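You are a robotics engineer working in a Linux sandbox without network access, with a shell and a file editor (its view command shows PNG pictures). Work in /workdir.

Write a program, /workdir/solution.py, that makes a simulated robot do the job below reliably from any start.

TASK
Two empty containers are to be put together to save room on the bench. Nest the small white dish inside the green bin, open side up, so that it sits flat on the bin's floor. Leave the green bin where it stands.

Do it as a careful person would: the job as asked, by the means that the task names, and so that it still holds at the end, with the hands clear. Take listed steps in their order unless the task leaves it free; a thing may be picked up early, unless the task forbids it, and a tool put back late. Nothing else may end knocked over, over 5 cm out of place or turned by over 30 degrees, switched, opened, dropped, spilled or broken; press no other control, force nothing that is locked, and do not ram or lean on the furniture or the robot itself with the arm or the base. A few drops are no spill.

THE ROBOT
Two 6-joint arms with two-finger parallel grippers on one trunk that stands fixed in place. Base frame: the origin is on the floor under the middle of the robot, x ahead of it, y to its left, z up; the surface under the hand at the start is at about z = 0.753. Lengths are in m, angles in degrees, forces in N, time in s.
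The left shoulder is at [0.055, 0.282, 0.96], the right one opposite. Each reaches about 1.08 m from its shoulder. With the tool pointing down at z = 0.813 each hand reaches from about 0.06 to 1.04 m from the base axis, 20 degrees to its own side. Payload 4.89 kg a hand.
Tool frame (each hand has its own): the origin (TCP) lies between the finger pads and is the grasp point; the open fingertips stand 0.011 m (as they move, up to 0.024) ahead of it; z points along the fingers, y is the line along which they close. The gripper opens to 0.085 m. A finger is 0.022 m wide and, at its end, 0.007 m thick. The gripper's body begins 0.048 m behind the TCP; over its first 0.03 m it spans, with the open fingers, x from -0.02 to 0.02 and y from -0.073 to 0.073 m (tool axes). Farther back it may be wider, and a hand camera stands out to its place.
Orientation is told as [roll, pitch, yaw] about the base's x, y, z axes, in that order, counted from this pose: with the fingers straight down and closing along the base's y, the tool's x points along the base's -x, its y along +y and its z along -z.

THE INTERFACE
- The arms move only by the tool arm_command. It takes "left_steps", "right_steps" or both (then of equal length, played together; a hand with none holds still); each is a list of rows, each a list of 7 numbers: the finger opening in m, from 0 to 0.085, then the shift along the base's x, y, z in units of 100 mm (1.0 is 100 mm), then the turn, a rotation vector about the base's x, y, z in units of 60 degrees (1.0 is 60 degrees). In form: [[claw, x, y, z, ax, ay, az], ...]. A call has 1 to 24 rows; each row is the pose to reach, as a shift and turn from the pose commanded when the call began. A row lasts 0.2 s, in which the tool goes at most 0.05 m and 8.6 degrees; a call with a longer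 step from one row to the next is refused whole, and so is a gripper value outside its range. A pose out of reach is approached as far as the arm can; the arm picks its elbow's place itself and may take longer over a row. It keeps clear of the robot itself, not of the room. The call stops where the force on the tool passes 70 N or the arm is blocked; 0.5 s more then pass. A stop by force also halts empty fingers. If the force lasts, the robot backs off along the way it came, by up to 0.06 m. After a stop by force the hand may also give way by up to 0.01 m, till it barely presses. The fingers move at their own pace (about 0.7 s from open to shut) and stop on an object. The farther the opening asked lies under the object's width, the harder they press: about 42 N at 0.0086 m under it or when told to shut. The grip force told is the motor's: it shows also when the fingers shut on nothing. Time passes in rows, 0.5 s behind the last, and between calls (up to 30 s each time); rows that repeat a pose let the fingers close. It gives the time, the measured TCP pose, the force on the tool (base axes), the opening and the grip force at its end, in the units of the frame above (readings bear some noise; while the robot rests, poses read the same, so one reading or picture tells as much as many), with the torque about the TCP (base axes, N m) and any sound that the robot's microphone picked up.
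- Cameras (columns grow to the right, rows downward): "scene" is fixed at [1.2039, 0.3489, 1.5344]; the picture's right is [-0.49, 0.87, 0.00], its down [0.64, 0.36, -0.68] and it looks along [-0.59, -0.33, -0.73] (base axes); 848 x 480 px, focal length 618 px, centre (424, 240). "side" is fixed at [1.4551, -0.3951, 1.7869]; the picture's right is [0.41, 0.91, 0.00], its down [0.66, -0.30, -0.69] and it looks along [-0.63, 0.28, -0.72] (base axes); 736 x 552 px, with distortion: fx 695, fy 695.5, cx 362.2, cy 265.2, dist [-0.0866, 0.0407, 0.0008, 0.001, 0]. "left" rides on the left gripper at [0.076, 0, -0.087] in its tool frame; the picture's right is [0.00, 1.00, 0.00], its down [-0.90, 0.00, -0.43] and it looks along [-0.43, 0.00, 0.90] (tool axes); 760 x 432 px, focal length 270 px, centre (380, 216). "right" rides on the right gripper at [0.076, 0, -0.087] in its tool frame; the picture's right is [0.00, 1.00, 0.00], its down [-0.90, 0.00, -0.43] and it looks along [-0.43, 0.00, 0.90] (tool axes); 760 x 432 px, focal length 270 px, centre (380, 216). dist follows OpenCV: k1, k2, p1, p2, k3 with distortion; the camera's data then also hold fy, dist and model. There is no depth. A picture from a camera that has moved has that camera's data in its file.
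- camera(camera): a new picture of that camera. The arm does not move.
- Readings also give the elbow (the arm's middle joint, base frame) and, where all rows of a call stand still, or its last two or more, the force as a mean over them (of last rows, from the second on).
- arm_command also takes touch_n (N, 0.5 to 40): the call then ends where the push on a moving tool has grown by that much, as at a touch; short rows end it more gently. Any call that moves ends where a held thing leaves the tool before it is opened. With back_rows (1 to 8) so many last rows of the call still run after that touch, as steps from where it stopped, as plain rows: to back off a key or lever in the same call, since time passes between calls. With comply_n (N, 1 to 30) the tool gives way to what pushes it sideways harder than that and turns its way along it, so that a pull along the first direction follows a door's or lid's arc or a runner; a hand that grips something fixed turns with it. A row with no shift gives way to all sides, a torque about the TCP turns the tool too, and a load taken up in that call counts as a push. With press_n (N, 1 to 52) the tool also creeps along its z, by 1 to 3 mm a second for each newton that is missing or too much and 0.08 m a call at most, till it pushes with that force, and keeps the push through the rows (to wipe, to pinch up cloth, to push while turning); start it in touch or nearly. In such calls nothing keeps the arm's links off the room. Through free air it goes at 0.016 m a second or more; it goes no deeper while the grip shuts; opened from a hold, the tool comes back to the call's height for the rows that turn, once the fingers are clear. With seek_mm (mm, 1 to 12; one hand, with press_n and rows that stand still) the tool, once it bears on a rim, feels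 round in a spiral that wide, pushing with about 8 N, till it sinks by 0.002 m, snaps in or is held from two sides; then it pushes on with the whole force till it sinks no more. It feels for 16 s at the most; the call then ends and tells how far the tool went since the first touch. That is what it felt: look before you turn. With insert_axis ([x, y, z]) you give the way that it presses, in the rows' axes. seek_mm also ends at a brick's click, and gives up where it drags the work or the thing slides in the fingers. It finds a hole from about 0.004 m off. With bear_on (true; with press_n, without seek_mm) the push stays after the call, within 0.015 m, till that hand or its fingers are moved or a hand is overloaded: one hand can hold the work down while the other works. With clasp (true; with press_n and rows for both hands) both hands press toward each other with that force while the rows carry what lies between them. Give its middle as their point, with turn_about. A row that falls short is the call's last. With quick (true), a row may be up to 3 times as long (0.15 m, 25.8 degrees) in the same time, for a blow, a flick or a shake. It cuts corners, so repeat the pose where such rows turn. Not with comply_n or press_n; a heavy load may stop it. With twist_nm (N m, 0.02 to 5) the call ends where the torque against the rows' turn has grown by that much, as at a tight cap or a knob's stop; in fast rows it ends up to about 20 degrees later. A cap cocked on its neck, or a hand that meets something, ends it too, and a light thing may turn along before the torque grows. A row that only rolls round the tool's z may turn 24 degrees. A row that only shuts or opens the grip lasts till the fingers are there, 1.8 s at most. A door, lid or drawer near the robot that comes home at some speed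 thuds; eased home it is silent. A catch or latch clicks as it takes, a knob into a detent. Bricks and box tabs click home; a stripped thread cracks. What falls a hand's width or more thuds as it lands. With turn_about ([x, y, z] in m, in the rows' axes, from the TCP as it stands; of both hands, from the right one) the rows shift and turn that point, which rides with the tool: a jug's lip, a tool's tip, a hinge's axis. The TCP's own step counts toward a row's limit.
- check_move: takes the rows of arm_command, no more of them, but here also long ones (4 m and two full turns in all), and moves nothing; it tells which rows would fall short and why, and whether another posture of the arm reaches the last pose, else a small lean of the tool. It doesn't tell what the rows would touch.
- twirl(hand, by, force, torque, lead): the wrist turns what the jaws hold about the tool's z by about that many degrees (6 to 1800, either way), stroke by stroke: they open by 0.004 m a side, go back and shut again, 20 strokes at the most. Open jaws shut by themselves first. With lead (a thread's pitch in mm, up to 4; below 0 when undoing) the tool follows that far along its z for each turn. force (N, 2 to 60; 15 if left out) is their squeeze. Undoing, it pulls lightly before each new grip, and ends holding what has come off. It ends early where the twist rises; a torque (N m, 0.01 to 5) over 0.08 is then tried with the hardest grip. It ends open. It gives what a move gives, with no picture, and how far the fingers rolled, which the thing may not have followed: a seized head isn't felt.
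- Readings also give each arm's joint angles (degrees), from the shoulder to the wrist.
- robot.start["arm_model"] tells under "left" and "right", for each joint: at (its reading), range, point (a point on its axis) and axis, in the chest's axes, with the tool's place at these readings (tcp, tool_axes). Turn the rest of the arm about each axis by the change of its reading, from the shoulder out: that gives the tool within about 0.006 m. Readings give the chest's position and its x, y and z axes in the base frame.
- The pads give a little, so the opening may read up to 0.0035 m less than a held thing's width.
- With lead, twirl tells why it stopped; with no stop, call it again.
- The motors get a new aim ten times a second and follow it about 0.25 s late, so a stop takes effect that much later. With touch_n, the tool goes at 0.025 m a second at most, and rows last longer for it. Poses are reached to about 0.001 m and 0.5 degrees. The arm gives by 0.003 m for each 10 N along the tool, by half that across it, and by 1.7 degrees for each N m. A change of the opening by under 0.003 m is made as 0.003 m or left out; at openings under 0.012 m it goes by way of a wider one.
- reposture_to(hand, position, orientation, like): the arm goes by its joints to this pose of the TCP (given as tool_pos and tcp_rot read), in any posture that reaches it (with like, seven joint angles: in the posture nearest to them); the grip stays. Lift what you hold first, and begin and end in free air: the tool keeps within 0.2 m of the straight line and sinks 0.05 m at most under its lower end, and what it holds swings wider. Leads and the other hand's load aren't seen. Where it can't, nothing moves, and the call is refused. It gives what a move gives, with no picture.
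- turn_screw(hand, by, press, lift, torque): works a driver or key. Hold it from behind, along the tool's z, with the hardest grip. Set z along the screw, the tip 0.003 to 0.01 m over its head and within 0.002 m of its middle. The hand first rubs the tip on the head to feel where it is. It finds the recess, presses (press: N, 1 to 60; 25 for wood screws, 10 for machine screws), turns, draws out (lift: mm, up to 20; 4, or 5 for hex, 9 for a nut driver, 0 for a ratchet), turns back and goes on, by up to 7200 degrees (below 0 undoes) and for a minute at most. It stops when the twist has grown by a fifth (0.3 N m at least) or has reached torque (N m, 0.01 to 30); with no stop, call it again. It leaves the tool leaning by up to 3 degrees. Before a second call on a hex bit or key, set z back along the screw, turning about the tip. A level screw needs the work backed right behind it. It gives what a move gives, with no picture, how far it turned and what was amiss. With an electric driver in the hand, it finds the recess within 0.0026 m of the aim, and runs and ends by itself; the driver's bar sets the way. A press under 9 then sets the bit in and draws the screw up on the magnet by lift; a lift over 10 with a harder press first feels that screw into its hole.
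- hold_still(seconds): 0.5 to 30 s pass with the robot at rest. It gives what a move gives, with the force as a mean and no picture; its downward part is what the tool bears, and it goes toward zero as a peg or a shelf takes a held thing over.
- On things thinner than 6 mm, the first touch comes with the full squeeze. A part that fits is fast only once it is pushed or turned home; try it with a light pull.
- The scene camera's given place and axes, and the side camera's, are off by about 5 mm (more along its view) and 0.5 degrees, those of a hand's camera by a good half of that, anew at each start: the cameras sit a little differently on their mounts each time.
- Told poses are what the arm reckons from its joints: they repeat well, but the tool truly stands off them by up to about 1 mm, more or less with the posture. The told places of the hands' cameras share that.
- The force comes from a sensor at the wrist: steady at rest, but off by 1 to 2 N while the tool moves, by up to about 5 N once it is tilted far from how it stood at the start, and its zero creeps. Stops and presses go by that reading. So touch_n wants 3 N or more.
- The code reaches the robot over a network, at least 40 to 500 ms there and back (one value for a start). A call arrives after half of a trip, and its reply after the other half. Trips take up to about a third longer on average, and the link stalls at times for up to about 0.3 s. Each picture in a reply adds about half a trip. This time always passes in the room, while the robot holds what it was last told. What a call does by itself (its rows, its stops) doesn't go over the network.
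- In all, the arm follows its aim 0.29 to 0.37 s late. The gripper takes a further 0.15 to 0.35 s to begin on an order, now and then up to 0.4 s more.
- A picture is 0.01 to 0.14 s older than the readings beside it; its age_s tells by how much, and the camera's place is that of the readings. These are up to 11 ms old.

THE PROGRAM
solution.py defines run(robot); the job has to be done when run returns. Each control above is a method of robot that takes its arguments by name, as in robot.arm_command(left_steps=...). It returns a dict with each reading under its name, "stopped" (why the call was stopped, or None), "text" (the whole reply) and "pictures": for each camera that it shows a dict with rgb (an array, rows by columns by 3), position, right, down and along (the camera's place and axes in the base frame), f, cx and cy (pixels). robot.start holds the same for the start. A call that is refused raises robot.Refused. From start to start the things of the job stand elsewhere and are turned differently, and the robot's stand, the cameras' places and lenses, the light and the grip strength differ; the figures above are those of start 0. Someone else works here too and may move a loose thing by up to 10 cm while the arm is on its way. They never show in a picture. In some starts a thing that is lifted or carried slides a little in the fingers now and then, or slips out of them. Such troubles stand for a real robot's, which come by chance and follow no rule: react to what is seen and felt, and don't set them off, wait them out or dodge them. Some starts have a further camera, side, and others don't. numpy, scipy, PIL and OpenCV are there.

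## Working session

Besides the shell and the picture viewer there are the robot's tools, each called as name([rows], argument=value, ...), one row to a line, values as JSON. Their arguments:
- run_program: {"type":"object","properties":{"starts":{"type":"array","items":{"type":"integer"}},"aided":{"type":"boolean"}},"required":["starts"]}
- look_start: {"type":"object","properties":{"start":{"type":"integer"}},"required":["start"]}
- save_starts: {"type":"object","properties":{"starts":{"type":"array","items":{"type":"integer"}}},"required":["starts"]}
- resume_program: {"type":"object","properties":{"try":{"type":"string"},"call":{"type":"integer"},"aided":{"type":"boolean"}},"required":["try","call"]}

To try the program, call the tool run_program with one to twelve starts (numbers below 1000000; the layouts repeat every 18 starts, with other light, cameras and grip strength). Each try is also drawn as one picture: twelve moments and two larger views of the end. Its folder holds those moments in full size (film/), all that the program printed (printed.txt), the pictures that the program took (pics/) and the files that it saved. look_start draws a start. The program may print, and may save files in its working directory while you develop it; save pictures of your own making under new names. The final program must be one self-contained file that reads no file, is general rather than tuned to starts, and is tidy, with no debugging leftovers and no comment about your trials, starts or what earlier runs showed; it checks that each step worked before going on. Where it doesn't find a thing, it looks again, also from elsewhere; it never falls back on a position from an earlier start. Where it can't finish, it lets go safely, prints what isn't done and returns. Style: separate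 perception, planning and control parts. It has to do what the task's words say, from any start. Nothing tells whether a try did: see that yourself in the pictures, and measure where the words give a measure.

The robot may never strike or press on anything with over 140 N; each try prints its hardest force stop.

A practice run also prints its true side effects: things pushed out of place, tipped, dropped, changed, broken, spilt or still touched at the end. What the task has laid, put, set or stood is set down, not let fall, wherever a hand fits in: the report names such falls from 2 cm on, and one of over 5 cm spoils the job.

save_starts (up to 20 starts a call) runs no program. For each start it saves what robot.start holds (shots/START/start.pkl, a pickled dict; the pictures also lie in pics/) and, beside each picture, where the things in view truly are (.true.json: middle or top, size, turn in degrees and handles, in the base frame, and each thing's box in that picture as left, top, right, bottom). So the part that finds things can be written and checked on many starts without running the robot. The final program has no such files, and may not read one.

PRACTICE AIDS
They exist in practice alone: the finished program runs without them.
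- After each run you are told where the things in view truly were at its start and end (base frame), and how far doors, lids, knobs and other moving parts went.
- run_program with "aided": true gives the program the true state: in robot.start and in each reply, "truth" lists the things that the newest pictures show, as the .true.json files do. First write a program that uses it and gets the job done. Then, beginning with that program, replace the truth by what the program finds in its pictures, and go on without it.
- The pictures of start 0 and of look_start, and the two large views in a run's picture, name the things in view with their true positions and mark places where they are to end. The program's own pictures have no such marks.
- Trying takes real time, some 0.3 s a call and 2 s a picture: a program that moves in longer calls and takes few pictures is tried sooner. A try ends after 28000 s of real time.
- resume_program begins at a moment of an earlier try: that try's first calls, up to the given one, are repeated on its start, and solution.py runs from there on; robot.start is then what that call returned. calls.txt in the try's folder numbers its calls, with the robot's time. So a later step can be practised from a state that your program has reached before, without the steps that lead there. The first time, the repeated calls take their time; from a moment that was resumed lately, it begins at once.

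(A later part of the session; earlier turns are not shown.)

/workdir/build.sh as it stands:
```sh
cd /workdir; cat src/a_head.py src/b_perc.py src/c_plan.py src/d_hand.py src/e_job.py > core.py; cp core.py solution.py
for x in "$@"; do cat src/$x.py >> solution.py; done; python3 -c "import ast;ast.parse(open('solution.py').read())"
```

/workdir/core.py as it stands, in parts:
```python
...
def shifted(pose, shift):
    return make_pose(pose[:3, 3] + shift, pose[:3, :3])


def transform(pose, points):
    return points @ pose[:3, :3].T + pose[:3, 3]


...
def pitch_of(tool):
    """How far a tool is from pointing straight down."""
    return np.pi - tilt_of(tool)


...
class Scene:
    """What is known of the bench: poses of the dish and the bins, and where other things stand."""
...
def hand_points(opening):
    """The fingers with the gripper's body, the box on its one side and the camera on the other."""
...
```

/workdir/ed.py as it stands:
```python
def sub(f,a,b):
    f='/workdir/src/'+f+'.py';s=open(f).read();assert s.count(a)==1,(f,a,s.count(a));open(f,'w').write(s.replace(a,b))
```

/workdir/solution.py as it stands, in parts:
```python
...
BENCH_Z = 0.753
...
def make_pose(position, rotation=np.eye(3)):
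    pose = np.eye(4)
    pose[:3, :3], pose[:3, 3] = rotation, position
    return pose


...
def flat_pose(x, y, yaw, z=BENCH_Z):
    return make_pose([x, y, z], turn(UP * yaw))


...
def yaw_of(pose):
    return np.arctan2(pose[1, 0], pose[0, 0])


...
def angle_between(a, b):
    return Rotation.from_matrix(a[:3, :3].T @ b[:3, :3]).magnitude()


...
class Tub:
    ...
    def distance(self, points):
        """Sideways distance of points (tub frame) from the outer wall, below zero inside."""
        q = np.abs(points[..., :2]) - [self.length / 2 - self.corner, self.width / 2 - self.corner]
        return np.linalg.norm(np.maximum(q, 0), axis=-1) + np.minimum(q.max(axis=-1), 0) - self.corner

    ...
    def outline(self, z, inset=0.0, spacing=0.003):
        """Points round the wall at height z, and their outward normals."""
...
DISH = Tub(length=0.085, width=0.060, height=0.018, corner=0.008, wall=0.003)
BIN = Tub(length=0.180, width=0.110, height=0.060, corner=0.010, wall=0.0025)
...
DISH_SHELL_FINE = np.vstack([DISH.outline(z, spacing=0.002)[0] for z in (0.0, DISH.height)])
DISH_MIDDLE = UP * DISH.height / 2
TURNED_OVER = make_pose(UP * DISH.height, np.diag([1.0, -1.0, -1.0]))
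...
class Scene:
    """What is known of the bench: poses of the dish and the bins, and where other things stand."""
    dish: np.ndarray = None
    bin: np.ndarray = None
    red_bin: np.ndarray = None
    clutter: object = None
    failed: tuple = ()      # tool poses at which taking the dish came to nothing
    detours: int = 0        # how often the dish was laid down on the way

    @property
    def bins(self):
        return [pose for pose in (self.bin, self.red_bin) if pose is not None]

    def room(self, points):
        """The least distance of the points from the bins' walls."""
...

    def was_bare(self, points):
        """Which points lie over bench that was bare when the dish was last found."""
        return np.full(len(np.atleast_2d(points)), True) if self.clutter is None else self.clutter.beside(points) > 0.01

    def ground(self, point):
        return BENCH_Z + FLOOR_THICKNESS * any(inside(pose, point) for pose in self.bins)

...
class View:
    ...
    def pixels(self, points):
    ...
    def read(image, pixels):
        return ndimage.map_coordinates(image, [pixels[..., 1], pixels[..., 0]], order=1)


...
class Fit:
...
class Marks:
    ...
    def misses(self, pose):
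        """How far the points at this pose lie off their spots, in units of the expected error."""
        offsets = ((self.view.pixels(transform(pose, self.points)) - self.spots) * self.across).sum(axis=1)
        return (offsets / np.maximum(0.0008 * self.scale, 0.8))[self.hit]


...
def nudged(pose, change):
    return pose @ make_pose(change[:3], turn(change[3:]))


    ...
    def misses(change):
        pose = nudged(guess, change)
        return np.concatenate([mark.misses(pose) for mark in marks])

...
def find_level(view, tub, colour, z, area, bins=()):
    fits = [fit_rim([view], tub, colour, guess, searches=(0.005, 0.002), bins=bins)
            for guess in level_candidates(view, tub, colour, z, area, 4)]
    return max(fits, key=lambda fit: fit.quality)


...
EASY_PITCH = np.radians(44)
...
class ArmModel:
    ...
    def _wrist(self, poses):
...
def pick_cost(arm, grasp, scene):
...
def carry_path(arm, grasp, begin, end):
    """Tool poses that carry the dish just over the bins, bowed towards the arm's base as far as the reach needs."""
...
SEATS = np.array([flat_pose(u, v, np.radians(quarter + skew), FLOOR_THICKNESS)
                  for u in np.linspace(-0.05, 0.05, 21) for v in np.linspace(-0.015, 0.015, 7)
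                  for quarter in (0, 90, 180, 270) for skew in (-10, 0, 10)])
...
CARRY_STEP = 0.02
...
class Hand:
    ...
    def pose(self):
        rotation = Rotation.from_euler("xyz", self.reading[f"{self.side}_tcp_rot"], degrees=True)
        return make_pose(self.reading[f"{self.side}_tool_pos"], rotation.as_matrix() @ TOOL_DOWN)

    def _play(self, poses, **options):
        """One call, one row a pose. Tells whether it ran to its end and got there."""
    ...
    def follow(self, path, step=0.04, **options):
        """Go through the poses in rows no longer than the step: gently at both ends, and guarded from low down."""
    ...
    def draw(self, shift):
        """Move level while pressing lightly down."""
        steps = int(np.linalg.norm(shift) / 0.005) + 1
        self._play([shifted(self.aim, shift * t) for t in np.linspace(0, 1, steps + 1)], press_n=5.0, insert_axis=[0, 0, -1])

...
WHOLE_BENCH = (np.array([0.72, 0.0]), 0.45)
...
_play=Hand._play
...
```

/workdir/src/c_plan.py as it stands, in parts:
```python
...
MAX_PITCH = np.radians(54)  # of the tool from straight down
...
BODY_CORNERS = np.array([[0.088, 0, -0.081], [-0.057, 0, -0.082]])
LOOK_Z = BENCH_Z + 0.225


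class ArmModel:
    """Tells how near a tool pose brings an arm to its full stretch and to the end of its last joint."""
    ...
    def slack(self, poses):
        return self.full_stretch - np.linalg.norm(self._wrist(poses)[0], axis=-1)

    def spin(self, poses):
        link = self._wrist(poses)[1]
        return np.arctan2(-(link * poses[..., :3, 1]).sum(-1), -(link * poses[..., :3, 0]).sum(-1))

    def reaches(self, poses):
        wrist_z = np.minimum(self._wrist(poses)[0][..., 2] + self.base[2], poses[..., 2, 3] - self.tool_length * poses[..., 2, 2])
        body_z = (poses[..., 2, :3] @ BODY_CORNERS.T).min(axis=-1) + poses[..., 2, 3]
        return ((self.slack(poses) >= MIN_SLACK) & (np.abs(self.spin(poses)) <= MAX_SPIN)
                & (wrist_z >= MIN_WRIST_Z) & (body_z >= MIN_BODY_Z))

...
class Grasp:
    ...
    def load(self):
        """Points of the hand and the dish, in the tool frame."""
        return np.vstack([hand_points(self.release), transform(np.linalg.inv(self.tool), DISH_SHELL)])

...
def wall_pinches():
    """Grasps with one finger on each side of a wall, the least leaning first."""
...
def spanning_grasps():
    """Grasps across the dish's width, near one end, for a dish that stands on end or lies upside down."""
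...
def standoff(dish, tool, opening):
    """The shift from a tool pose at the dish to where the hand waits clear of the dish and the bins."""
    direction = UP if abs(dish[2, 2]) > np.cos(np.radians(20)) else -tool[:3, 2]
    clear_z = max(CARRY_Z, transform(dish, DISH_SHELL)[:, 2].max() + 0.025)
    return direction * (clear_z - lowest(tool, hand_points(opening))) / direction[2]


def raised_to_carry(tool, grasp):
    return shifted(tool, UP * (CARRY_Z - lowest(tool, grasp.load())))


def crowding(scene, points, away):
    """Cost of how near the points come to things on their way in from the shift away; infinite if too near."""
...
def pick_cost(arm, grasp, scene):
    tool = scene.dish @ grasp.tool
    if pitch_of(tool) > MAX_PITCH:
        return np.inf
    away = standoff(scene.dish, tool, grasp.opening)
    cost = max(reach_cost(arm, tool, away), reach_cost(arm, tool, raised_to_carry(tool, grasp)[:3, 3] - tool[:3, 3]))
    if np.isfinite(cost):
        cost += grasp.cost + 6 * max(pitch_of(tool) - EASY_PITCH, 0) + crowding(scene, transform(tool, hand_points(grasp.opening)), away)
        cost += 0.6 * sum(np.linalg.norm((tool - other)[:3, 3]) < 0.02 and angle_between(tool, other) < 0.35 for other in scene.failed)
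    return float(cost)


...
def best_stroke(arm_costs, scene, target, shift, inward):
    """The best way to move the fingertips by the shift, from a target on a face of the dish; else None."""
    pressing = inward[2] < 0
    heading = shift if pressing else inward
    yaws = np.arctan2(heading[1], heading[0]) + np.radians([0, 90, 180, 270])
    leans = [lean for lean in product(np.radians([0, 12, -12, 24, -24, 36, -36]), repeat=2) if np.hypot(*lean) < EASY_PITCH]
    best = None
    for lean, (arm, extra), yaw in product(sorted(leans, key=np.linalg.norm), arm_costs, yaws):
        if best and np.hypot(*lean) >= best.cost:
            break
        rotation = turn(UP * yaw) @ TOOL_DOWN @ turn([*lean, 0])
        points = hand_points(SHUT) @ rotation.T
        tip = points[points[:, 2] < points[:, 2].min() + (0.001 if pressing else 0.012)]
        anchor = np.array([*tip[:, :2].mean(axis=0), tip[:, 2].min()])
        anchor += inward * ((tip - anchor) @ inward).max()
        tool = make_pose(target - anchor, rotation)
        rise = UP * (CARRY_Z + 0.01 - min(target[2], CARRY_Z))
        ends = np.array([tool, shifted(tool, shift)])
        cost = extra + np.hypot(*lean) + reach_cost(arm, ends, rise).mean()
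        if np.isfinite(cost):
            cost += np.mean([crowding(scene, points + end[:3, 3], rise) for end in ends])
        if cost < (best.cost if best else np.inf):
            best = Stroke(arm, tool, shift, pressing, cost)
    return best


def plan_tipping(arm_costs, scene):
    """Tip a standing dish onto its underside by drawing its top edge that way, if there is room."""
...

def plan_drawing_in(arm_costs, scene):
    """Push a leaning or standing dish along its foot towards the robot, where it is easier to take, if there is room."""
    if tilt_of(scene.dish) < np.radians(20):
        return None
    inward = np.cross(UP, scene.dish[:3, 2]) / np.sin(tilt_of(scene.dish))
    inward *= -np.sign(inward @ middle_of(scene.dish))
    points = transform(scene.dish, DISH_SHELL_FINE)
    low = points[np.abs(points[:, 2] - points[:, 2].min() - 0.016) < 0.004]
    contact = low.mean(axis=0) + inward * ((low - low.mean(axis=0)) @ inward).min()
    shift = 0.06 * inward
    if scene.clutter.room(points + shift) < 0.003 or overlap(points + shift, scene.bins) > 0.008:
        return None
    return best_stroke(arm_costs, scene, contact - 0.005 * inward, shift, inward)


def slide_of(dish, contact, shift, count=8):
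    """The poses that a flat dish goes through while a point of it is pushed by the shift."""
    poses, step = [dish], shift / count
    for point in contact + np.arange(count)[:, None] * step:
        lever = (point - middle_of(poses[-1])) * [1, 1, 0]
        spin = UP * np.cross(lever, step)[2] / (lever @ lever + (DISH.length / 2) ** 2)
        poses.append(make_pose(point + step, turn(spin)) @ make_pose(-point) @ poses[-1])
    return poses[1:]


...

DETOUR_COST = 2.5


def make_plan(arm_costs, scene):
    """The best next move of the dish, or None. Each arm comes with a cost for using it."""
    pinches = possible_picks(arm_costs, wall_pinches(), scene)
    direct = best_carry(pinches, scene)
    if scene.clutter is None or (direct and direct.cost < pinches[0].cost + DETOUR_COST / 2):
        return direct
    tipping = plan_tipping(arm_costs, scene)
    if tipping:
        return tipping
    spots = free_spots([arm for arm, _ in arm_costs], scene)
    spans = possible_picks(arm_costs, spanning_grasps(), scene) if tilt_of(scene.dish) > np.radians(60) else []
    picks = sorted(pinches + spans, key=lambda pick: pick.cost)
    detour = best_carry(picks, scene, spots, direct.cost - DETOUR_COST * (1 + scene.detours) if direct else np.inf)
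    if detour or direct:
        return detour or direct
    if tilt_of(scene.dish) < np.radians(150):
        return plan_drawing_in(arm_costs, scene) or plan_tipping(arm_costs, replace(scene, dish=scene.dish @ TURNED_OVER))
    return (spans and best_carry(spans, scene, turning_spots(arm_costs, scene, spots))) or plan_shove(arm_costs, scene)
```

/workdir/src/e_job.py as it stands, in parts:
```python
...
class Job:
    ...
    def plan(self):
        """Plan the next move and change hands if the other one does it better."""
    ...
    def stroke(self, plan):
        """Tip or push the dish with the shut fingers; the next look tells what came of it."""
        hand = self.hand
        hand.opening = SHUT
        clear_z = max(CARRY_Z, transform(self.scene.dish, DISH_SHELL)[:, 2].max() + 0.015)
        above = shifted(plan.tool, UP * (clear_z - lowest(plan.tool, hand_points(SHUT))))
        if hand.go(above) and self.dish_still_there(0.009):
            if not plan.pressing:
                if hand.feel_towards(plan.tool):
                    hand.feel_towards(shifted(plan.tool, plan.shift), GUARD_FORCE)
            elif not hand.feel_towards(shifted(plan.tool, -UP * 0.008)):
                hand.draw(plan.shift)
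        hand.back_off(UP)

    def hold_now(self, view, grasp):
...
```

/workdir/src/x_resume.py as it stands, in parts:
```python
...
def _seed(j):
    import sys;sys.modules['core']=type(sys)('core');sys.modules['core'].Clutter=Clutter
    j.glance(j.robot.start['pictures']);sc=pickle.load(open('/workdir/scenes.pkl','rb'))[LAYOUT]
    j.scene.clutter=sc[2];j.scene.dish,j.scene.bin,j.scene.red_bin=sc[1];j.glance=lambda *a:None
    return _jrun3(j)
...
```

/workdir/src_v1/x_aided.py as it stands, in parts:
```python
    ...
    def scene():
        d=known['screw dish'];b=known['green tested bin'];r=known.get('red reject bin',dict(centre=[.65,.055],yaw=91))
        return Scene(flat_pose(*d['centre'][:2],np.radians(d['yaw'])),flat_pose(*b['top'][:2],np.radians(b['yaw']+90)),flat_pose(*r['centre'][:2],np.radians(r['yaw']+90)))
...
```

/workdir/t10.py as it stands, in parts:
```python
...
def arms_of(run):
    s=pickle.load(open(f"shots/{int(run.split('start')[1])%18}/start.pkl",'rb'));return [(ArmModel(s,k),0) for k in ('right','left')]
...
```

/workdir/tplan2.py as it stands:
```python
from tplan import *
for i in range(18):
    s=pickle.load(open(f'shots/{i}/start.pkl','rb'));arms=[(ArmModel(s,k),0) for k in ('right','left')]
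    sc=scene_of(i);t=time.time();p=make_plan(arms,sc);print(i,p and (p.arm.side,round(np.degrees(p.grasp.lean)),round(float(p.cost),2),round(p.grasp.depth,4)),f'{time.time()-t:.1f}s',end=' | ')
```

```bash
cd /workdir; sh build.sh; cat > t16.py <<'E'
from t10 import *
SC=pickle.load(open('scenes.pkl','rb'))
n=[k for k in SC if k%18==9][0] if not isinstance(list(SC)[0],str) else None
print(list(SC),n)
run,sc,cl=SC[n];arms=arms_of(run)
L=pickle.load(open('runs/026_start9/log.pkl','rb'))
scs=[l['scene'] for l in L if l['kind']=='scene' and l['scene'][0] is not None]
for s in scs[:2]:
    S=Scene(*s,cl);print(np.round(S.dish,3))
    for arm,_ in arms:
        why={}
        for g in list(wall_pinches())+list(spanning_grasps()):
            tool=S.dish@g.tool
            if pitch_of(tool)>MAX_PITCH: k='pitch'
            else:
                away=standoff(S.dish,tool,g.opening)
                r=[bool(arm.reaches(tool)),bool(arm.reaches(shifted(tool,away))),bool(arm.reaches(raised_to_carry(tool,g))),bool(np.isfinite(crowding(S,transform(tool,hand_points(g.opening)),away)))]
                k=tuple(r)
                if r[0] and r[3]: print(arm.side,np.round(tool[:3,3],3),np.round(tool[:3,2],2),'w',g.width,'slack',np.round([arm.slack(tool),arm.slack(shifted(tool,away)),arm.slack(raised_to_carry(tool,g))],3),'spin',np.round(np.degrees(arm.spin(tool))),r)
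            why[k]=why.get(k,0)+1
        print(arm.side,why)
E
python3 t16.py 2>&1 | head -80
```

```text
[0, 10, 13, 1, 11, 2, 5, 6, 7, 14, 17, 3, 4, 8, 9, 12] 9
[[ 0.098 -0.97   0.222  0.958]
 [ 0.448  0.242  0.861 -0.03 ]
 [-0.889  0.015  0.459  0.789]
 [ 0.     0.     0.     1.   ]]
right {'pitch': 360, (False, False, False, True): 90, (False, False, False, False): 2, (True, True, False, False): 2, (True, True, True, False): 2}
left {'pitch': 360, (False, False, False, True): 90, (False, False, False, False): 6}
[[-0.137  0.971  0.195  0.962]
 [-0.598 -0.238  0.765 -0.021]
 [ 0.789 -0.012  0.614  0.784]
 [ 0.     0.     0.     1.   ]]
right {(False, False, False, True): 147, (False, False, False, False): 35, 'pitch': 272, (True, True, True, False): 2}
left {(False, False, False, True): 145, (False, False, False, False): 31, 'pitch': 272, (False, True, False, False): 6, (False, True, False, True): 2}
```

```bash
cd /workdir; for r in runs/023_start9 runs/025_start9; do echo $r; grep -E "make_plan|TRUE" $r/dbg.txt | sed -E 's/survey.*TRUE/TRUE/' | cut -c1-150 | head -14; cat $r/printed.txt; done
```

```text
runs/023_start9
make_plan -> Carry(right end w 0.003 lean 17 cost 0.58 to bin)  (1.5s)
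TRUE [0.96, -0.023, 0.795] yaw 77.0 tilt 63 (12.8s)
make_plan -> Stroke(right press shift [0.0213 0.0825 0.    ] pitch 34 cost 0.72)  (0.8s)
TRUE [0.962, -0.017, 0.792] yaw 77.0 tilt 53 (10.9s)
make_plan -> None  (0.6s)
Not done: the dish does not lie flat in the bin, and there is no safe way to take it there.
runs/025_start9
make_plan -> Carry(right end w 0.003 lean 17 cost 0.58 to bin)  (1.8s)
TRUE [0.96, -0.023, 0.795] yaw 77.0 tilt 63 (12.9s)
make_plan -> Stroke(left press shift [0.017  0.0661 0.    ] pitch 24 cost 0.83)  (0.8s)
TRUE [0.96, -0.023, 0.795] yaw 77.0 tilt 63 (14.1s)
make_plan -> Stroke(left press shift [0.0167 0.0648 0.    ] pitch 24 cost 0.53)  (0.7s)
TRUE [0.964, -0.005, 0.795] yaw 77.0 tilt 90 (17.8s)
make_plan -> Carry(right side w 0.06 lean 135 cost 4.25 to SPOT)  (0.3s)
TRUE [0.964, -0.005, 0.795] yaw 77.0 tilt 90 (16.3s)
TRUE [0.964, -0.005, 0.795] yaw 77.0 tilt 90 (17.5s)
TRUE [0.964, -0.005, 0.795] yaw 77.0 tilt 90 (16.0s)
TRUE [0.964, -0.005, 0.795] yaw 77.0 tilt 90 (10.1s)
make_plan -> Stroke(right press shift [0.0106 0.0458 0.    ] pitch 34 cost 0.63)  (0.5s)
TRUE [0.976, 0.046, 0.762] yaw -103.0 tilt 180 (15.7s)
make_plan -> Stroke(left push shift [-0.0335 -0.035   0.    ] pitch 24 cost 0.72)  (2.3s)
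Not done: the dish does not lie flat in the bin, and there is no safe way to take it there.
```

```bash
cd /workdir; cat ed.py; python3 - <<'E'
from ed import sub
s=open('src/c_plan.py').read()
a=s.index('def plan_drawing_in');b=s.index('def slide_of')
open('src/c_plan.py','w').write(s[:a]+s[b:])
sub('c_plan',"return plan_drawing_in(arm_costs, scene) or plan_tipping(","return plan_tipping(")
sub('c_plan',"cost += 0.6 * sum(np.linalg.norm((tool - other)[:3, 3]) < 0.02 and angle_between(tool, other) < 0.35 for other in scene.failed)","cost += RETRY_COST * scene.attempts(tool)")
sub('c_plan',"            cost += np.mean([crowding(scene, points + end[:3, 3], rise) for end in ends])\n","            cost += np.mean([crowding(scene, points + end[:3, 3], rise) for end in ends])\n            cost += RETRY_COST * scene.attempts(tool)\n")
sub('c_plan',"LOOK_Z = BENCH_Z + 0.225\n","LOOK_Z = BENCH_Z + 0.225\nRETRY_COST = 0.6\nDETOUR_COST = 2.5\n")
sub('c_plan',"DETOUR_COST = 2.5\n\n\ndef make_plan","def make_plan")
sub('a_head',"    failed: tuple = ()      # tool poses at which taking the dish came to nothing","    tried: tuple = ()       # tool poses from which moving the dish has not finished the job")
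sub('a_head','''    def was_bare(self''','''    def attempts(self, tool):
        """How often about this tool pose has been tried."""
        return sum(np.linalg.norm((tool - other)[:3, 3]) < 0.02 and angle_between(tool, other) < 0.35
                   for other in self.tried)

    def was_bare(self''')
s=open('src/e_job.py').read().replace('scene.failed','scene.tried');open('src/e_job.py','w').write(s)
sub('e_job',"""                hand.draw(plan.shift)
""","""                hand.draw(plan.shift)
            self.scene.tried += (plan.tool,)
""")
E
sh build.sh; grep -n failed solution.py; awk 'length>120{print FILENAME": "FNR": "length}' src/[a-e]_*.py | wc -l; awk 'length>120{print FILENAME":"FNR": "$0}' src/[a-e]_*.py; python3 -m pyflakes solution.py 2>&1 | head
```

```text
def sub(f,a,b):
    f='/workdir/src/'+f+'.py';s=open(f).read();assert s.count(a)==1,(f,a,s.count(a));open(f,'w').write(s.replace(a,b))
26
src/a_head.py:183:     elbow_y, elbow_z = (np.interp(opening, [0, 0.014, 0.072], v) for v in ([0.063, 0.065, 0.071], [-0.061, -0.066, -0.085]))
src/a_head.py:187:     rings = [np.array([[x, inner, z], [x, outer, z], [-x, outer, z], [-x, inner, z]]) for x, inner, outer, z in sections]
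src/b_perc.py:84:     layers = np.dstack([view.read(view.brightness[colour], pixels), view.read(view.colour[colour], pixels) * free, free])
src/b_perc.py:96:             line = cv2.blur(cv2.dilate(np.clip(ridge / 0.12, -0.3, 1) * gate, np.ones((3, 1) if axis == 0 else (1, 3))), span)
src/b_perc.py:152:     strength = response(lambda image, side=0: sum(view.read(image, spots + side * flank + k * along[:, None]) for k in (-1, 0, 1)) / 3)
src/b_perc.py:196:             change = change - np.linalg.solve(weighted @ slope + np.diag(play ** -2.0), weighted @ miss + change / play ** 2)
src/b_perc.py:198:     return Fit(nudged(guess, change), max(mark.seen.mean() for mark in marks), on_edge / sum(mark.seen.sum() for mark in marks))
src/b_perc.py:267:     points = DISH_SHELL_FINE[cv2.convexHull(view.pixels(transform(dish, DISH_SHELL_FINE)).astype(np.float32), returnPoints=False)[:, 0]]
src/b_perc.py:302:     """Separate clouds of points over once bare bench that now look pale in all pictures, those most framed by green first."""
src/b_perc.py:305:     points = np.stack(np.meshgrid(middle[0] + steps, middle[1] + steps, BENCH_Z + np.arange(0.009, 0.08, 0.009)), axis=-1)
src/b_perc.py:337:     for blur, keep, spread in ((0.007, 100, 0.005), (0.006, 70, 0.005), (0.005, 50, 0.004), (0.005, 30, 0.003), (0.004, 20, 0.002)):
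src/b_perc.py:343:     return [make_pose(middle - rotation @ DISH_MIDDLE, rotation) for middle, rotation in zip(middles[best], rotations[best])]
src/b_perc.py:376:         flat = flat_pose(*middle[:2], yaw_of(pose), scene.ground(middle)) @ (np.eye(4) if pose[2, 2] > 0 else TURNED_OVER)
src/b_perc.py:415:         self.distances = {name: ndimage.distance_transform_edt(~np.pad(mask, 1, constant_values=True))[1:-1, 1:-1] * self.CELL
src/c_plan.py:61:         wrist_z = np.minimum(self._wrist(poses)[0][..., 2] + self.base[2], poses[..., 2, 3] - self.tool_length * poses[..., 2, 2])
src/c_plan.py:208:         cost += grasp.cost + 6 * max(pitch_of(tool) - EASY_PITCH, 0) + crowding(scene, transform(tool, hand_points(grasp.opening)), away)
src/c_plan.py:245:             room = -BIN.distance(outline @ SEATS[:, :3, :3].transpose(0, 2, 1) + SEATS[:, None, :3, 3]).max(axis=1) - BIN.wall
src/c_plan.py:312:     picks = [Carry(arm, grasp, extra + pick_cost(arm, grasp, scene)) for (arm, extra), grasp in product(arm_costs, grasps)]
src/c_plan.py:334:     """The spots as places for an upside-down dish, with the cost of taking it from there so that it can be turned up."""
src/c_plan.py:355:     leans = [lean for lean in product(np.radians([0, 12, -12, 24, -24, 36, -36]), repeat=2) if np.hypot(*lean) < EASY_PITCH]
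src/c_plan.py:412:     for (normal, size), offset, slant, distance in product(faces, (0, -0.018, 0.018), np.radians([0, -33, 33]), (0.025, 0.045)):
src/d_hand.py:68:         self._play([shifted(self.aim, shift * t) for t in np.linspace(0, 1, steps + 1)], press_n=5.0, insert_axis=[0, 0, -1])
src/e_job.py:68:         for name, tub, colour, least in (("bin", BIN, "green", 0.6), ("red_bin", BIN, "red", 0.45), ("dish", DISH, "white", 0.7)):
src/e_job.py:69:             fit = max((find_level(view, tub, colour, BENCH_Z, WHOLE_BENCH) for view in views), key=lambda fit: fit.quality)
src/e_job.py:104:         """Look at the dish from close by, unless a bin hides it. Takes up a small change of its place; False after a large one."""
src/e_job.py:188:             hand.follow(carry_path(hand.model, grasp, hand.aim, origin)[0] or [raised_to_carry(origin, grasp)], CARRY_STEP)
python3.13: No module named pyflakes
```

```bash
cd /workdir; cp -r src src_v2; python3 - <<'E'
from ed import sub
sub('a_head',"    elbow_y, elbow_z = (np.interp(opening, [0, 0.014, 0.072], v) for v in ([0.063, 0.065, 0.071], [-0.061, -0.066, -0.085]))\n",
"    elbow_y = np.interp(opening, [0, 0.014, 0.072], [0.063, 0.065, 0.071])\n    elbow_z = np.interp(opening, [0, 0.014, 0.072], [-0.061, -0.066, -0.085])\n")
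sub('a_head',"[-x, inner, z]]) for x, inner, outer, z in sections]","[-x, inner, z]])\n             for x, inner, outer, z in sections]")
sub('b_perc',"    layers = np.dstack([view.read(view.brightness[colour], pixels), view.read(view.colour[colour], pixels) * free, free])\n",
"    light, match = view.read(view.brightness[colour], pixels), view.read(view.colour[colour], pixels)\n    layers = np.dstack([light, match * free, free])\n")
sub('b_perc',"            line = cv2.blur(cv2.dilate(np.clip(ridge / 0.12, -0.3, 1) * gate, np.ones((3, 1) if axis == 0 else (1, 3))), span)\n",
"            widening = np.ones((3, 1) if axis == 0 else (1, 3))\n            line = cv2.blur(cv2.dilate(np.clip(ridge / 0.12, -0.3, 1) * gate, widening), span)\n")
sub('b_perc',"    strength = response(lambda image, side=0: sum(view.read(image, spots + side * flank + k * along[:, None]) for k in (-1, 0, 1)) / 3)\n",
"\n    def read(image, side=0):\n        return sum(view.read(image, spots + side * flank + k * along[:, None]) for k in (-1, 0, 1)) / 3\n\n    strength = response(read)\n")
sub('b_perc',"            change = change - np.linalg.solve(weighted @ slope + np.diag(play ** -2.0), weighted @ miss + change / play ** 2)\n",
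"            stiffness = weighted @ slope + np.diag(play ** -2.0)\n            change = change - np.linalg.solve(stiffness, weighted @ miss + change / play ** 2)\n")
sub('b_perc',"""    on_edge = (np.abs(misses(change)) < 1.5).sum()
    return Fit(nudged(guess, change), max(mark.seen.mean() for mark in marks), on_edge / sum(mark.seen.sum() for mark in marks))
""","""    found = (np.abs(misses(change)) < 1.5).sum() / sum(mark.seen.sum() for mark in marks)
    return Fit(nudged(guess, change), max(mark.seen.mean() for mark in marks), found)
""")
sub('b_perc',"    points = DISH_SHELL_FINE[cv2.convexHull(view.pixels(transform(dish, DISH_SHELL_FINE)).astype(np.float32), returnPoints=False)[:, 0]]\n",
"    points = DISH_SHELL_FINE[hull_of(view.pixels(transform(dish, DISH_SHELL_FINE)))]\n")
sub('c_plan',"low[cv2.convexHull(low[:, :2].astype(np.float32), returnPoints=False)[:, 0]]","low[hull_of(low[:, :2])]")
sub('a_head','''@dataclass(frozen=True)
class Tub:''','''def hull_of(points):
    """The indices of the plane points that make up their convex outline."""
    return cv2.convexHull(points.astype(np.float32), returnPoints=False)[:, 0]


@dataclass(frozen=True)
class Tub:''')
sub('b_perc','"""Separate clouds of points over once bare bench that now look pale in all pictures, those most framed by green first."""','"""Clouds of points over once bare bench that now look pale in all pictures, the most framed by green first."""')
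sub('b_perc',"""    points = np.stack(np.meshgrid(middle[0] + steps, middle[1] + steps, BENCH_Z + np.arange(0.009, 0.08, 0.009)), axis=-1)
    points = points.reshape(-1, 3)
""","""    heights = BENCH_Z + np.arange(0.009, 0.08, 0.009)
    points = np.stack(np.meshgrid(middle[0] + steps, middle[1] + steps, heights), axis=-1).reshape(-1, 3)
""")
sub('b_perc',"    for blur, keep, spread in ((0.007, 100, 0.005), (0.006, 70, 0.005), (0.005, 50, 0.004), (0.005, 30, 0.003), (0.004, 20, 0.002)):\n",
"    stages = ((0.007, 100, 0.005), (0.006, 70, 0.005), (0.005, 50, 0.004), (0.005, 30, 0.003), (0.004, 20, 0.002))\n    for blur, keep, spread in stages:\n")
sub('b_perc',"    return [make_pose(middle - rotation @ DISH_MIDDLE, rotation) for middle, rotation in zip(middles[best], rotations[best])]","    return [make_pose(middles[i] - rotations[i] @ DISH_MIDDLE, rotations[i]) for i in best]")
sub('b_perc',"        flat = flat_pose(*middle[:2], yaw_of(pose), scene.ground(middle)) @ (np.eye(4) if pose[2, 2] > 0 else TURNED_OVER)\n",
"        flat = flat_pose(*middle[:2], yaw_of(pose), scene.ground(middle))\n        flat = flat if pose[2, 2] > 0 else flat @ TURNED_OVER\n")
sub('b_perc',"""        self.distances = {name: ndimage.distance_transform_edt(~np.pad(mask, 1, constant_values=True))[1:-1, 1:-1] * self.CELL
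""","""        self.distances = {name: ndimage.distance_transform_edt(np.pad(~mask, 1))[1:-1, 1:-1] * self.CELL
""")
sub('c_plan',"        wrist_z = np.minimum(self._wrist(poses)[0][..., 2] + self.base[2], poses[..., 2, 3] - self.tool_length * poses[..., 2, 2])\n",
"        wrist_z = np.minimum(self._wrist(poses)[0][..., 2] + self.base[2],\n                             poses[..., 2, 3] - self.tool_length * poses[..., 2, 2])\n")
sub('c_plan',"""        cost += grasp.cost + 6 * max(pitch_of(tool) - EASY_PITCH, 0) + crowding(scene, transform(tool, hand_points(grasp.opening)), away)
        cost += RETRY_COST * scene.attempts(tool)
""","""        cost += grasp.cost + 6 * max(pitch_of(tool) - EASY_PITCH, 0) + RETRY_COST * scene.attempts(tool)
        cost += crowding(scene, transform(tool, hand_points(grasp.opening)), away)
""")
sub('c_plan',"            room = -BIN.distance(outline @ SEATS[:, :3, :3].transpose(0, 2, 1) + SEATS[:, None, :3, 3]).max(axis=1) - BIN.wall\n",
"            placed = outline @ SEATS[:, :3, :3].transpose(0, 2, 1) + SEATS[:, None, :3, 3]\n            room = -BIN.distance(placed).max(axis=1) - BIN.wall\n")
sub('c_plan',"extra + pick_cost(arm, grasp, scene)) for (arm, extra), grasp in product(arm_costs, grasps)]","extra + pick_cost(arm, grasp, scene))\n             for (arm, extra), grasp in product(arm_costs, grasps)]")
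sub('c_plan','"""The spots as places for an upside-down dish, with the cost of taking it from there so that it can be turned up."""','"""The spots as places for an upside-down dish, with the cost of taking it from there to turn it up."""')
sub('c_plan',"    leans = [lean for lean in product(np.radians([0, 12, -12, 24, -24, 36, -36]), repeat=2) if np.hypot(*lean) < EASY_PITCH]\n",
"    angles = np.radians([0, 12, -12, 24, -24, 36, -36])\n    leans = [lean for lean in product(angles, angles) if np.hypot(*lean) < EASY_PITCH]\n")
sub('c_plan',"    for (normal, size), offset, slant, distance in product(faces, (0, -0.018, 0.018), np.radians([0, -33, 33]), (0.025, 0.045)):\n",
"    pushes = product(faces, (0, -0.018, 0.018), np.radians([0, -33, 33]), (0.025, 0.045))\n    for (normal, size), offset, slant, distance in pushes:\n")
sub('d_hand',"""        steps = int(np.linalg.norm(shift) / 0.005) + 1
        self._play([shifted(self.aim, shift * t) for t in np.linspace(0, 1, steps + 1)], press_n=5.0, insert_axis=[0, 0, -1])
""","""        shares = np.linspace(0, 1, int(np.linalg.norm(shift) / 0.005) + 2)
        self._play([shifted(self.aim, shift * share) for share in shares], press_n=5.0, insert_axis=[0, 0, -1])
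""")
sub('e_job',"""        for name, tub, colour, least in (("bin", BIN, "green", 0.6), ("red_bin", BIN, "red", 0.45), ("dish", DISH, "white", 0.7)):
            fit = max((find_level(view, tub, colour, BENCH_Z, WHOLE_BENCH) for view in views), key=lambda fit: fit.quality)
""","""        things = (("bin", BIN, "green", 0.6), ("red_bin", BIN, "red", 0.45), ("dish", DISH, "white", 0.7))
        for name, tub, colour, least in things:
            fits = [find_level(view, tub, colour, BENCH_Z, WHOLE_BENCH) for view in views]
            fit = max(fits, key=lambda fit: fit.quality)
""")
sub('e_job','"""Look at the dish from close by, unless a bin hides it. Takes up a small change of its place; False after a large one."""','"""Look at the dish from close by. Takes up a small change of its place; False after a large one."""')
sub('e_job',"            hand.follow(carry_path(hand.model, grasp, hand.aim, origin)[0] or [raised_to_carry(origin, grasp)], CARRY_STEP)\n",
"            way_back = carry_path(hand.model, grasp, hand.aim, origin)[0] or [raised_to_carry(origin, grasp)]\n            hand.follow(way_back, CARRY_STEP)\n")
E
sh build.sh; awk 'length>120{print FILENAME":"FNR": "$0}' src/[a-e]_*.py; python3 - <<'E'
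import ast,re,collections
s=open('/workdir/solution.py').read();t=ast.parse(s)
names=[]
for n in ast.walk(t):
    if isinstance(n,(ast.FunctionDef,ast.ClassDef)): names.append(n.name)
for n in t.body:
    if isinstance(n,ast.Assign):
        for x in ast.walk(n.targets[0]):
            if isinstance(x,ast.Name): names.append(x.id)
    if isinstance(n,(ast.Import,ast.ImportFrom)): names+= [a.asname or a.name for a in n.names]
print([n for n in names if len(re.findall(r'\b'+n+r'\b',s))<2])
print(len(s.splitlines()))
E
python3 tplan2.py; echo; for k in moved over lean stand; do python3 sim.py $k 16 1 | tail -4 | cut -c1-200; done
```

```text
[]
1465
0 ('left', 6, 0.28, np.float64(0.0135)) 0.8s | 1 ('right', 12, 0.39, np.float64(0.0135)) 0.8s | 2 ('right', 6, 0.35, np.float64(0.0135)) 0.9s | 3 ('right', 12, 0.57, np.float64(0.0135)) 1.8s | 4 ('left', 20, 0.84, np.float64(0.0135)) 1.7s | 5 ('left', 6, 0.32, np.float64(0.0135)) 2.1s | 6 ('right', 6, 0.43, np.float64(0.0135)) 1.3s | 7 ('left', 6, 0.25, np.float64(0.0135)) 0.9s | 8 ('right', 17, 0.66, np.float64(0.0135)) 1.6s | 9 ('right', 17, 0.59, np.float64(0.0135)) 1.2s | 10 ('left', 36, 2.47, np.float64(0.0135)) 1.2s | 11 ('left', 6, 0.35, np.float64(0.0135)) 1.3s | 12 ('right', 12, 0.35, np.float64(0.0135)) 1.5s | 13 ('right', 0, 0.12, np.float64(0.0135)) 1.3s | 14 ('right', 0, 0.24, np.float64(0.0135)) 2.0s | 15 ('right', 20, 1.62, np.float64(0.0135)) 2.4s | 16 ('right', 12, 1.63, np.float64(0.0135)) 2.2s | 17 ('right', 6, 0.2, np.float64(0.0135)) 1.7s | 
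moved ok 16 of 16 steps [ 0 16]
over ok 16 of 16 steps [ 0  0  4 10  2]
9 [ 0.963 -0.02   0.794] yaw 75 tilt 60 end NONE
lean ok 15 of 16 steps [ 0 14  1]
9 [ 0.965 -0.013  0.796] yaw 28 tilt 90 end NONE
stand ok 15 of 16 steps [0 9 6]
```

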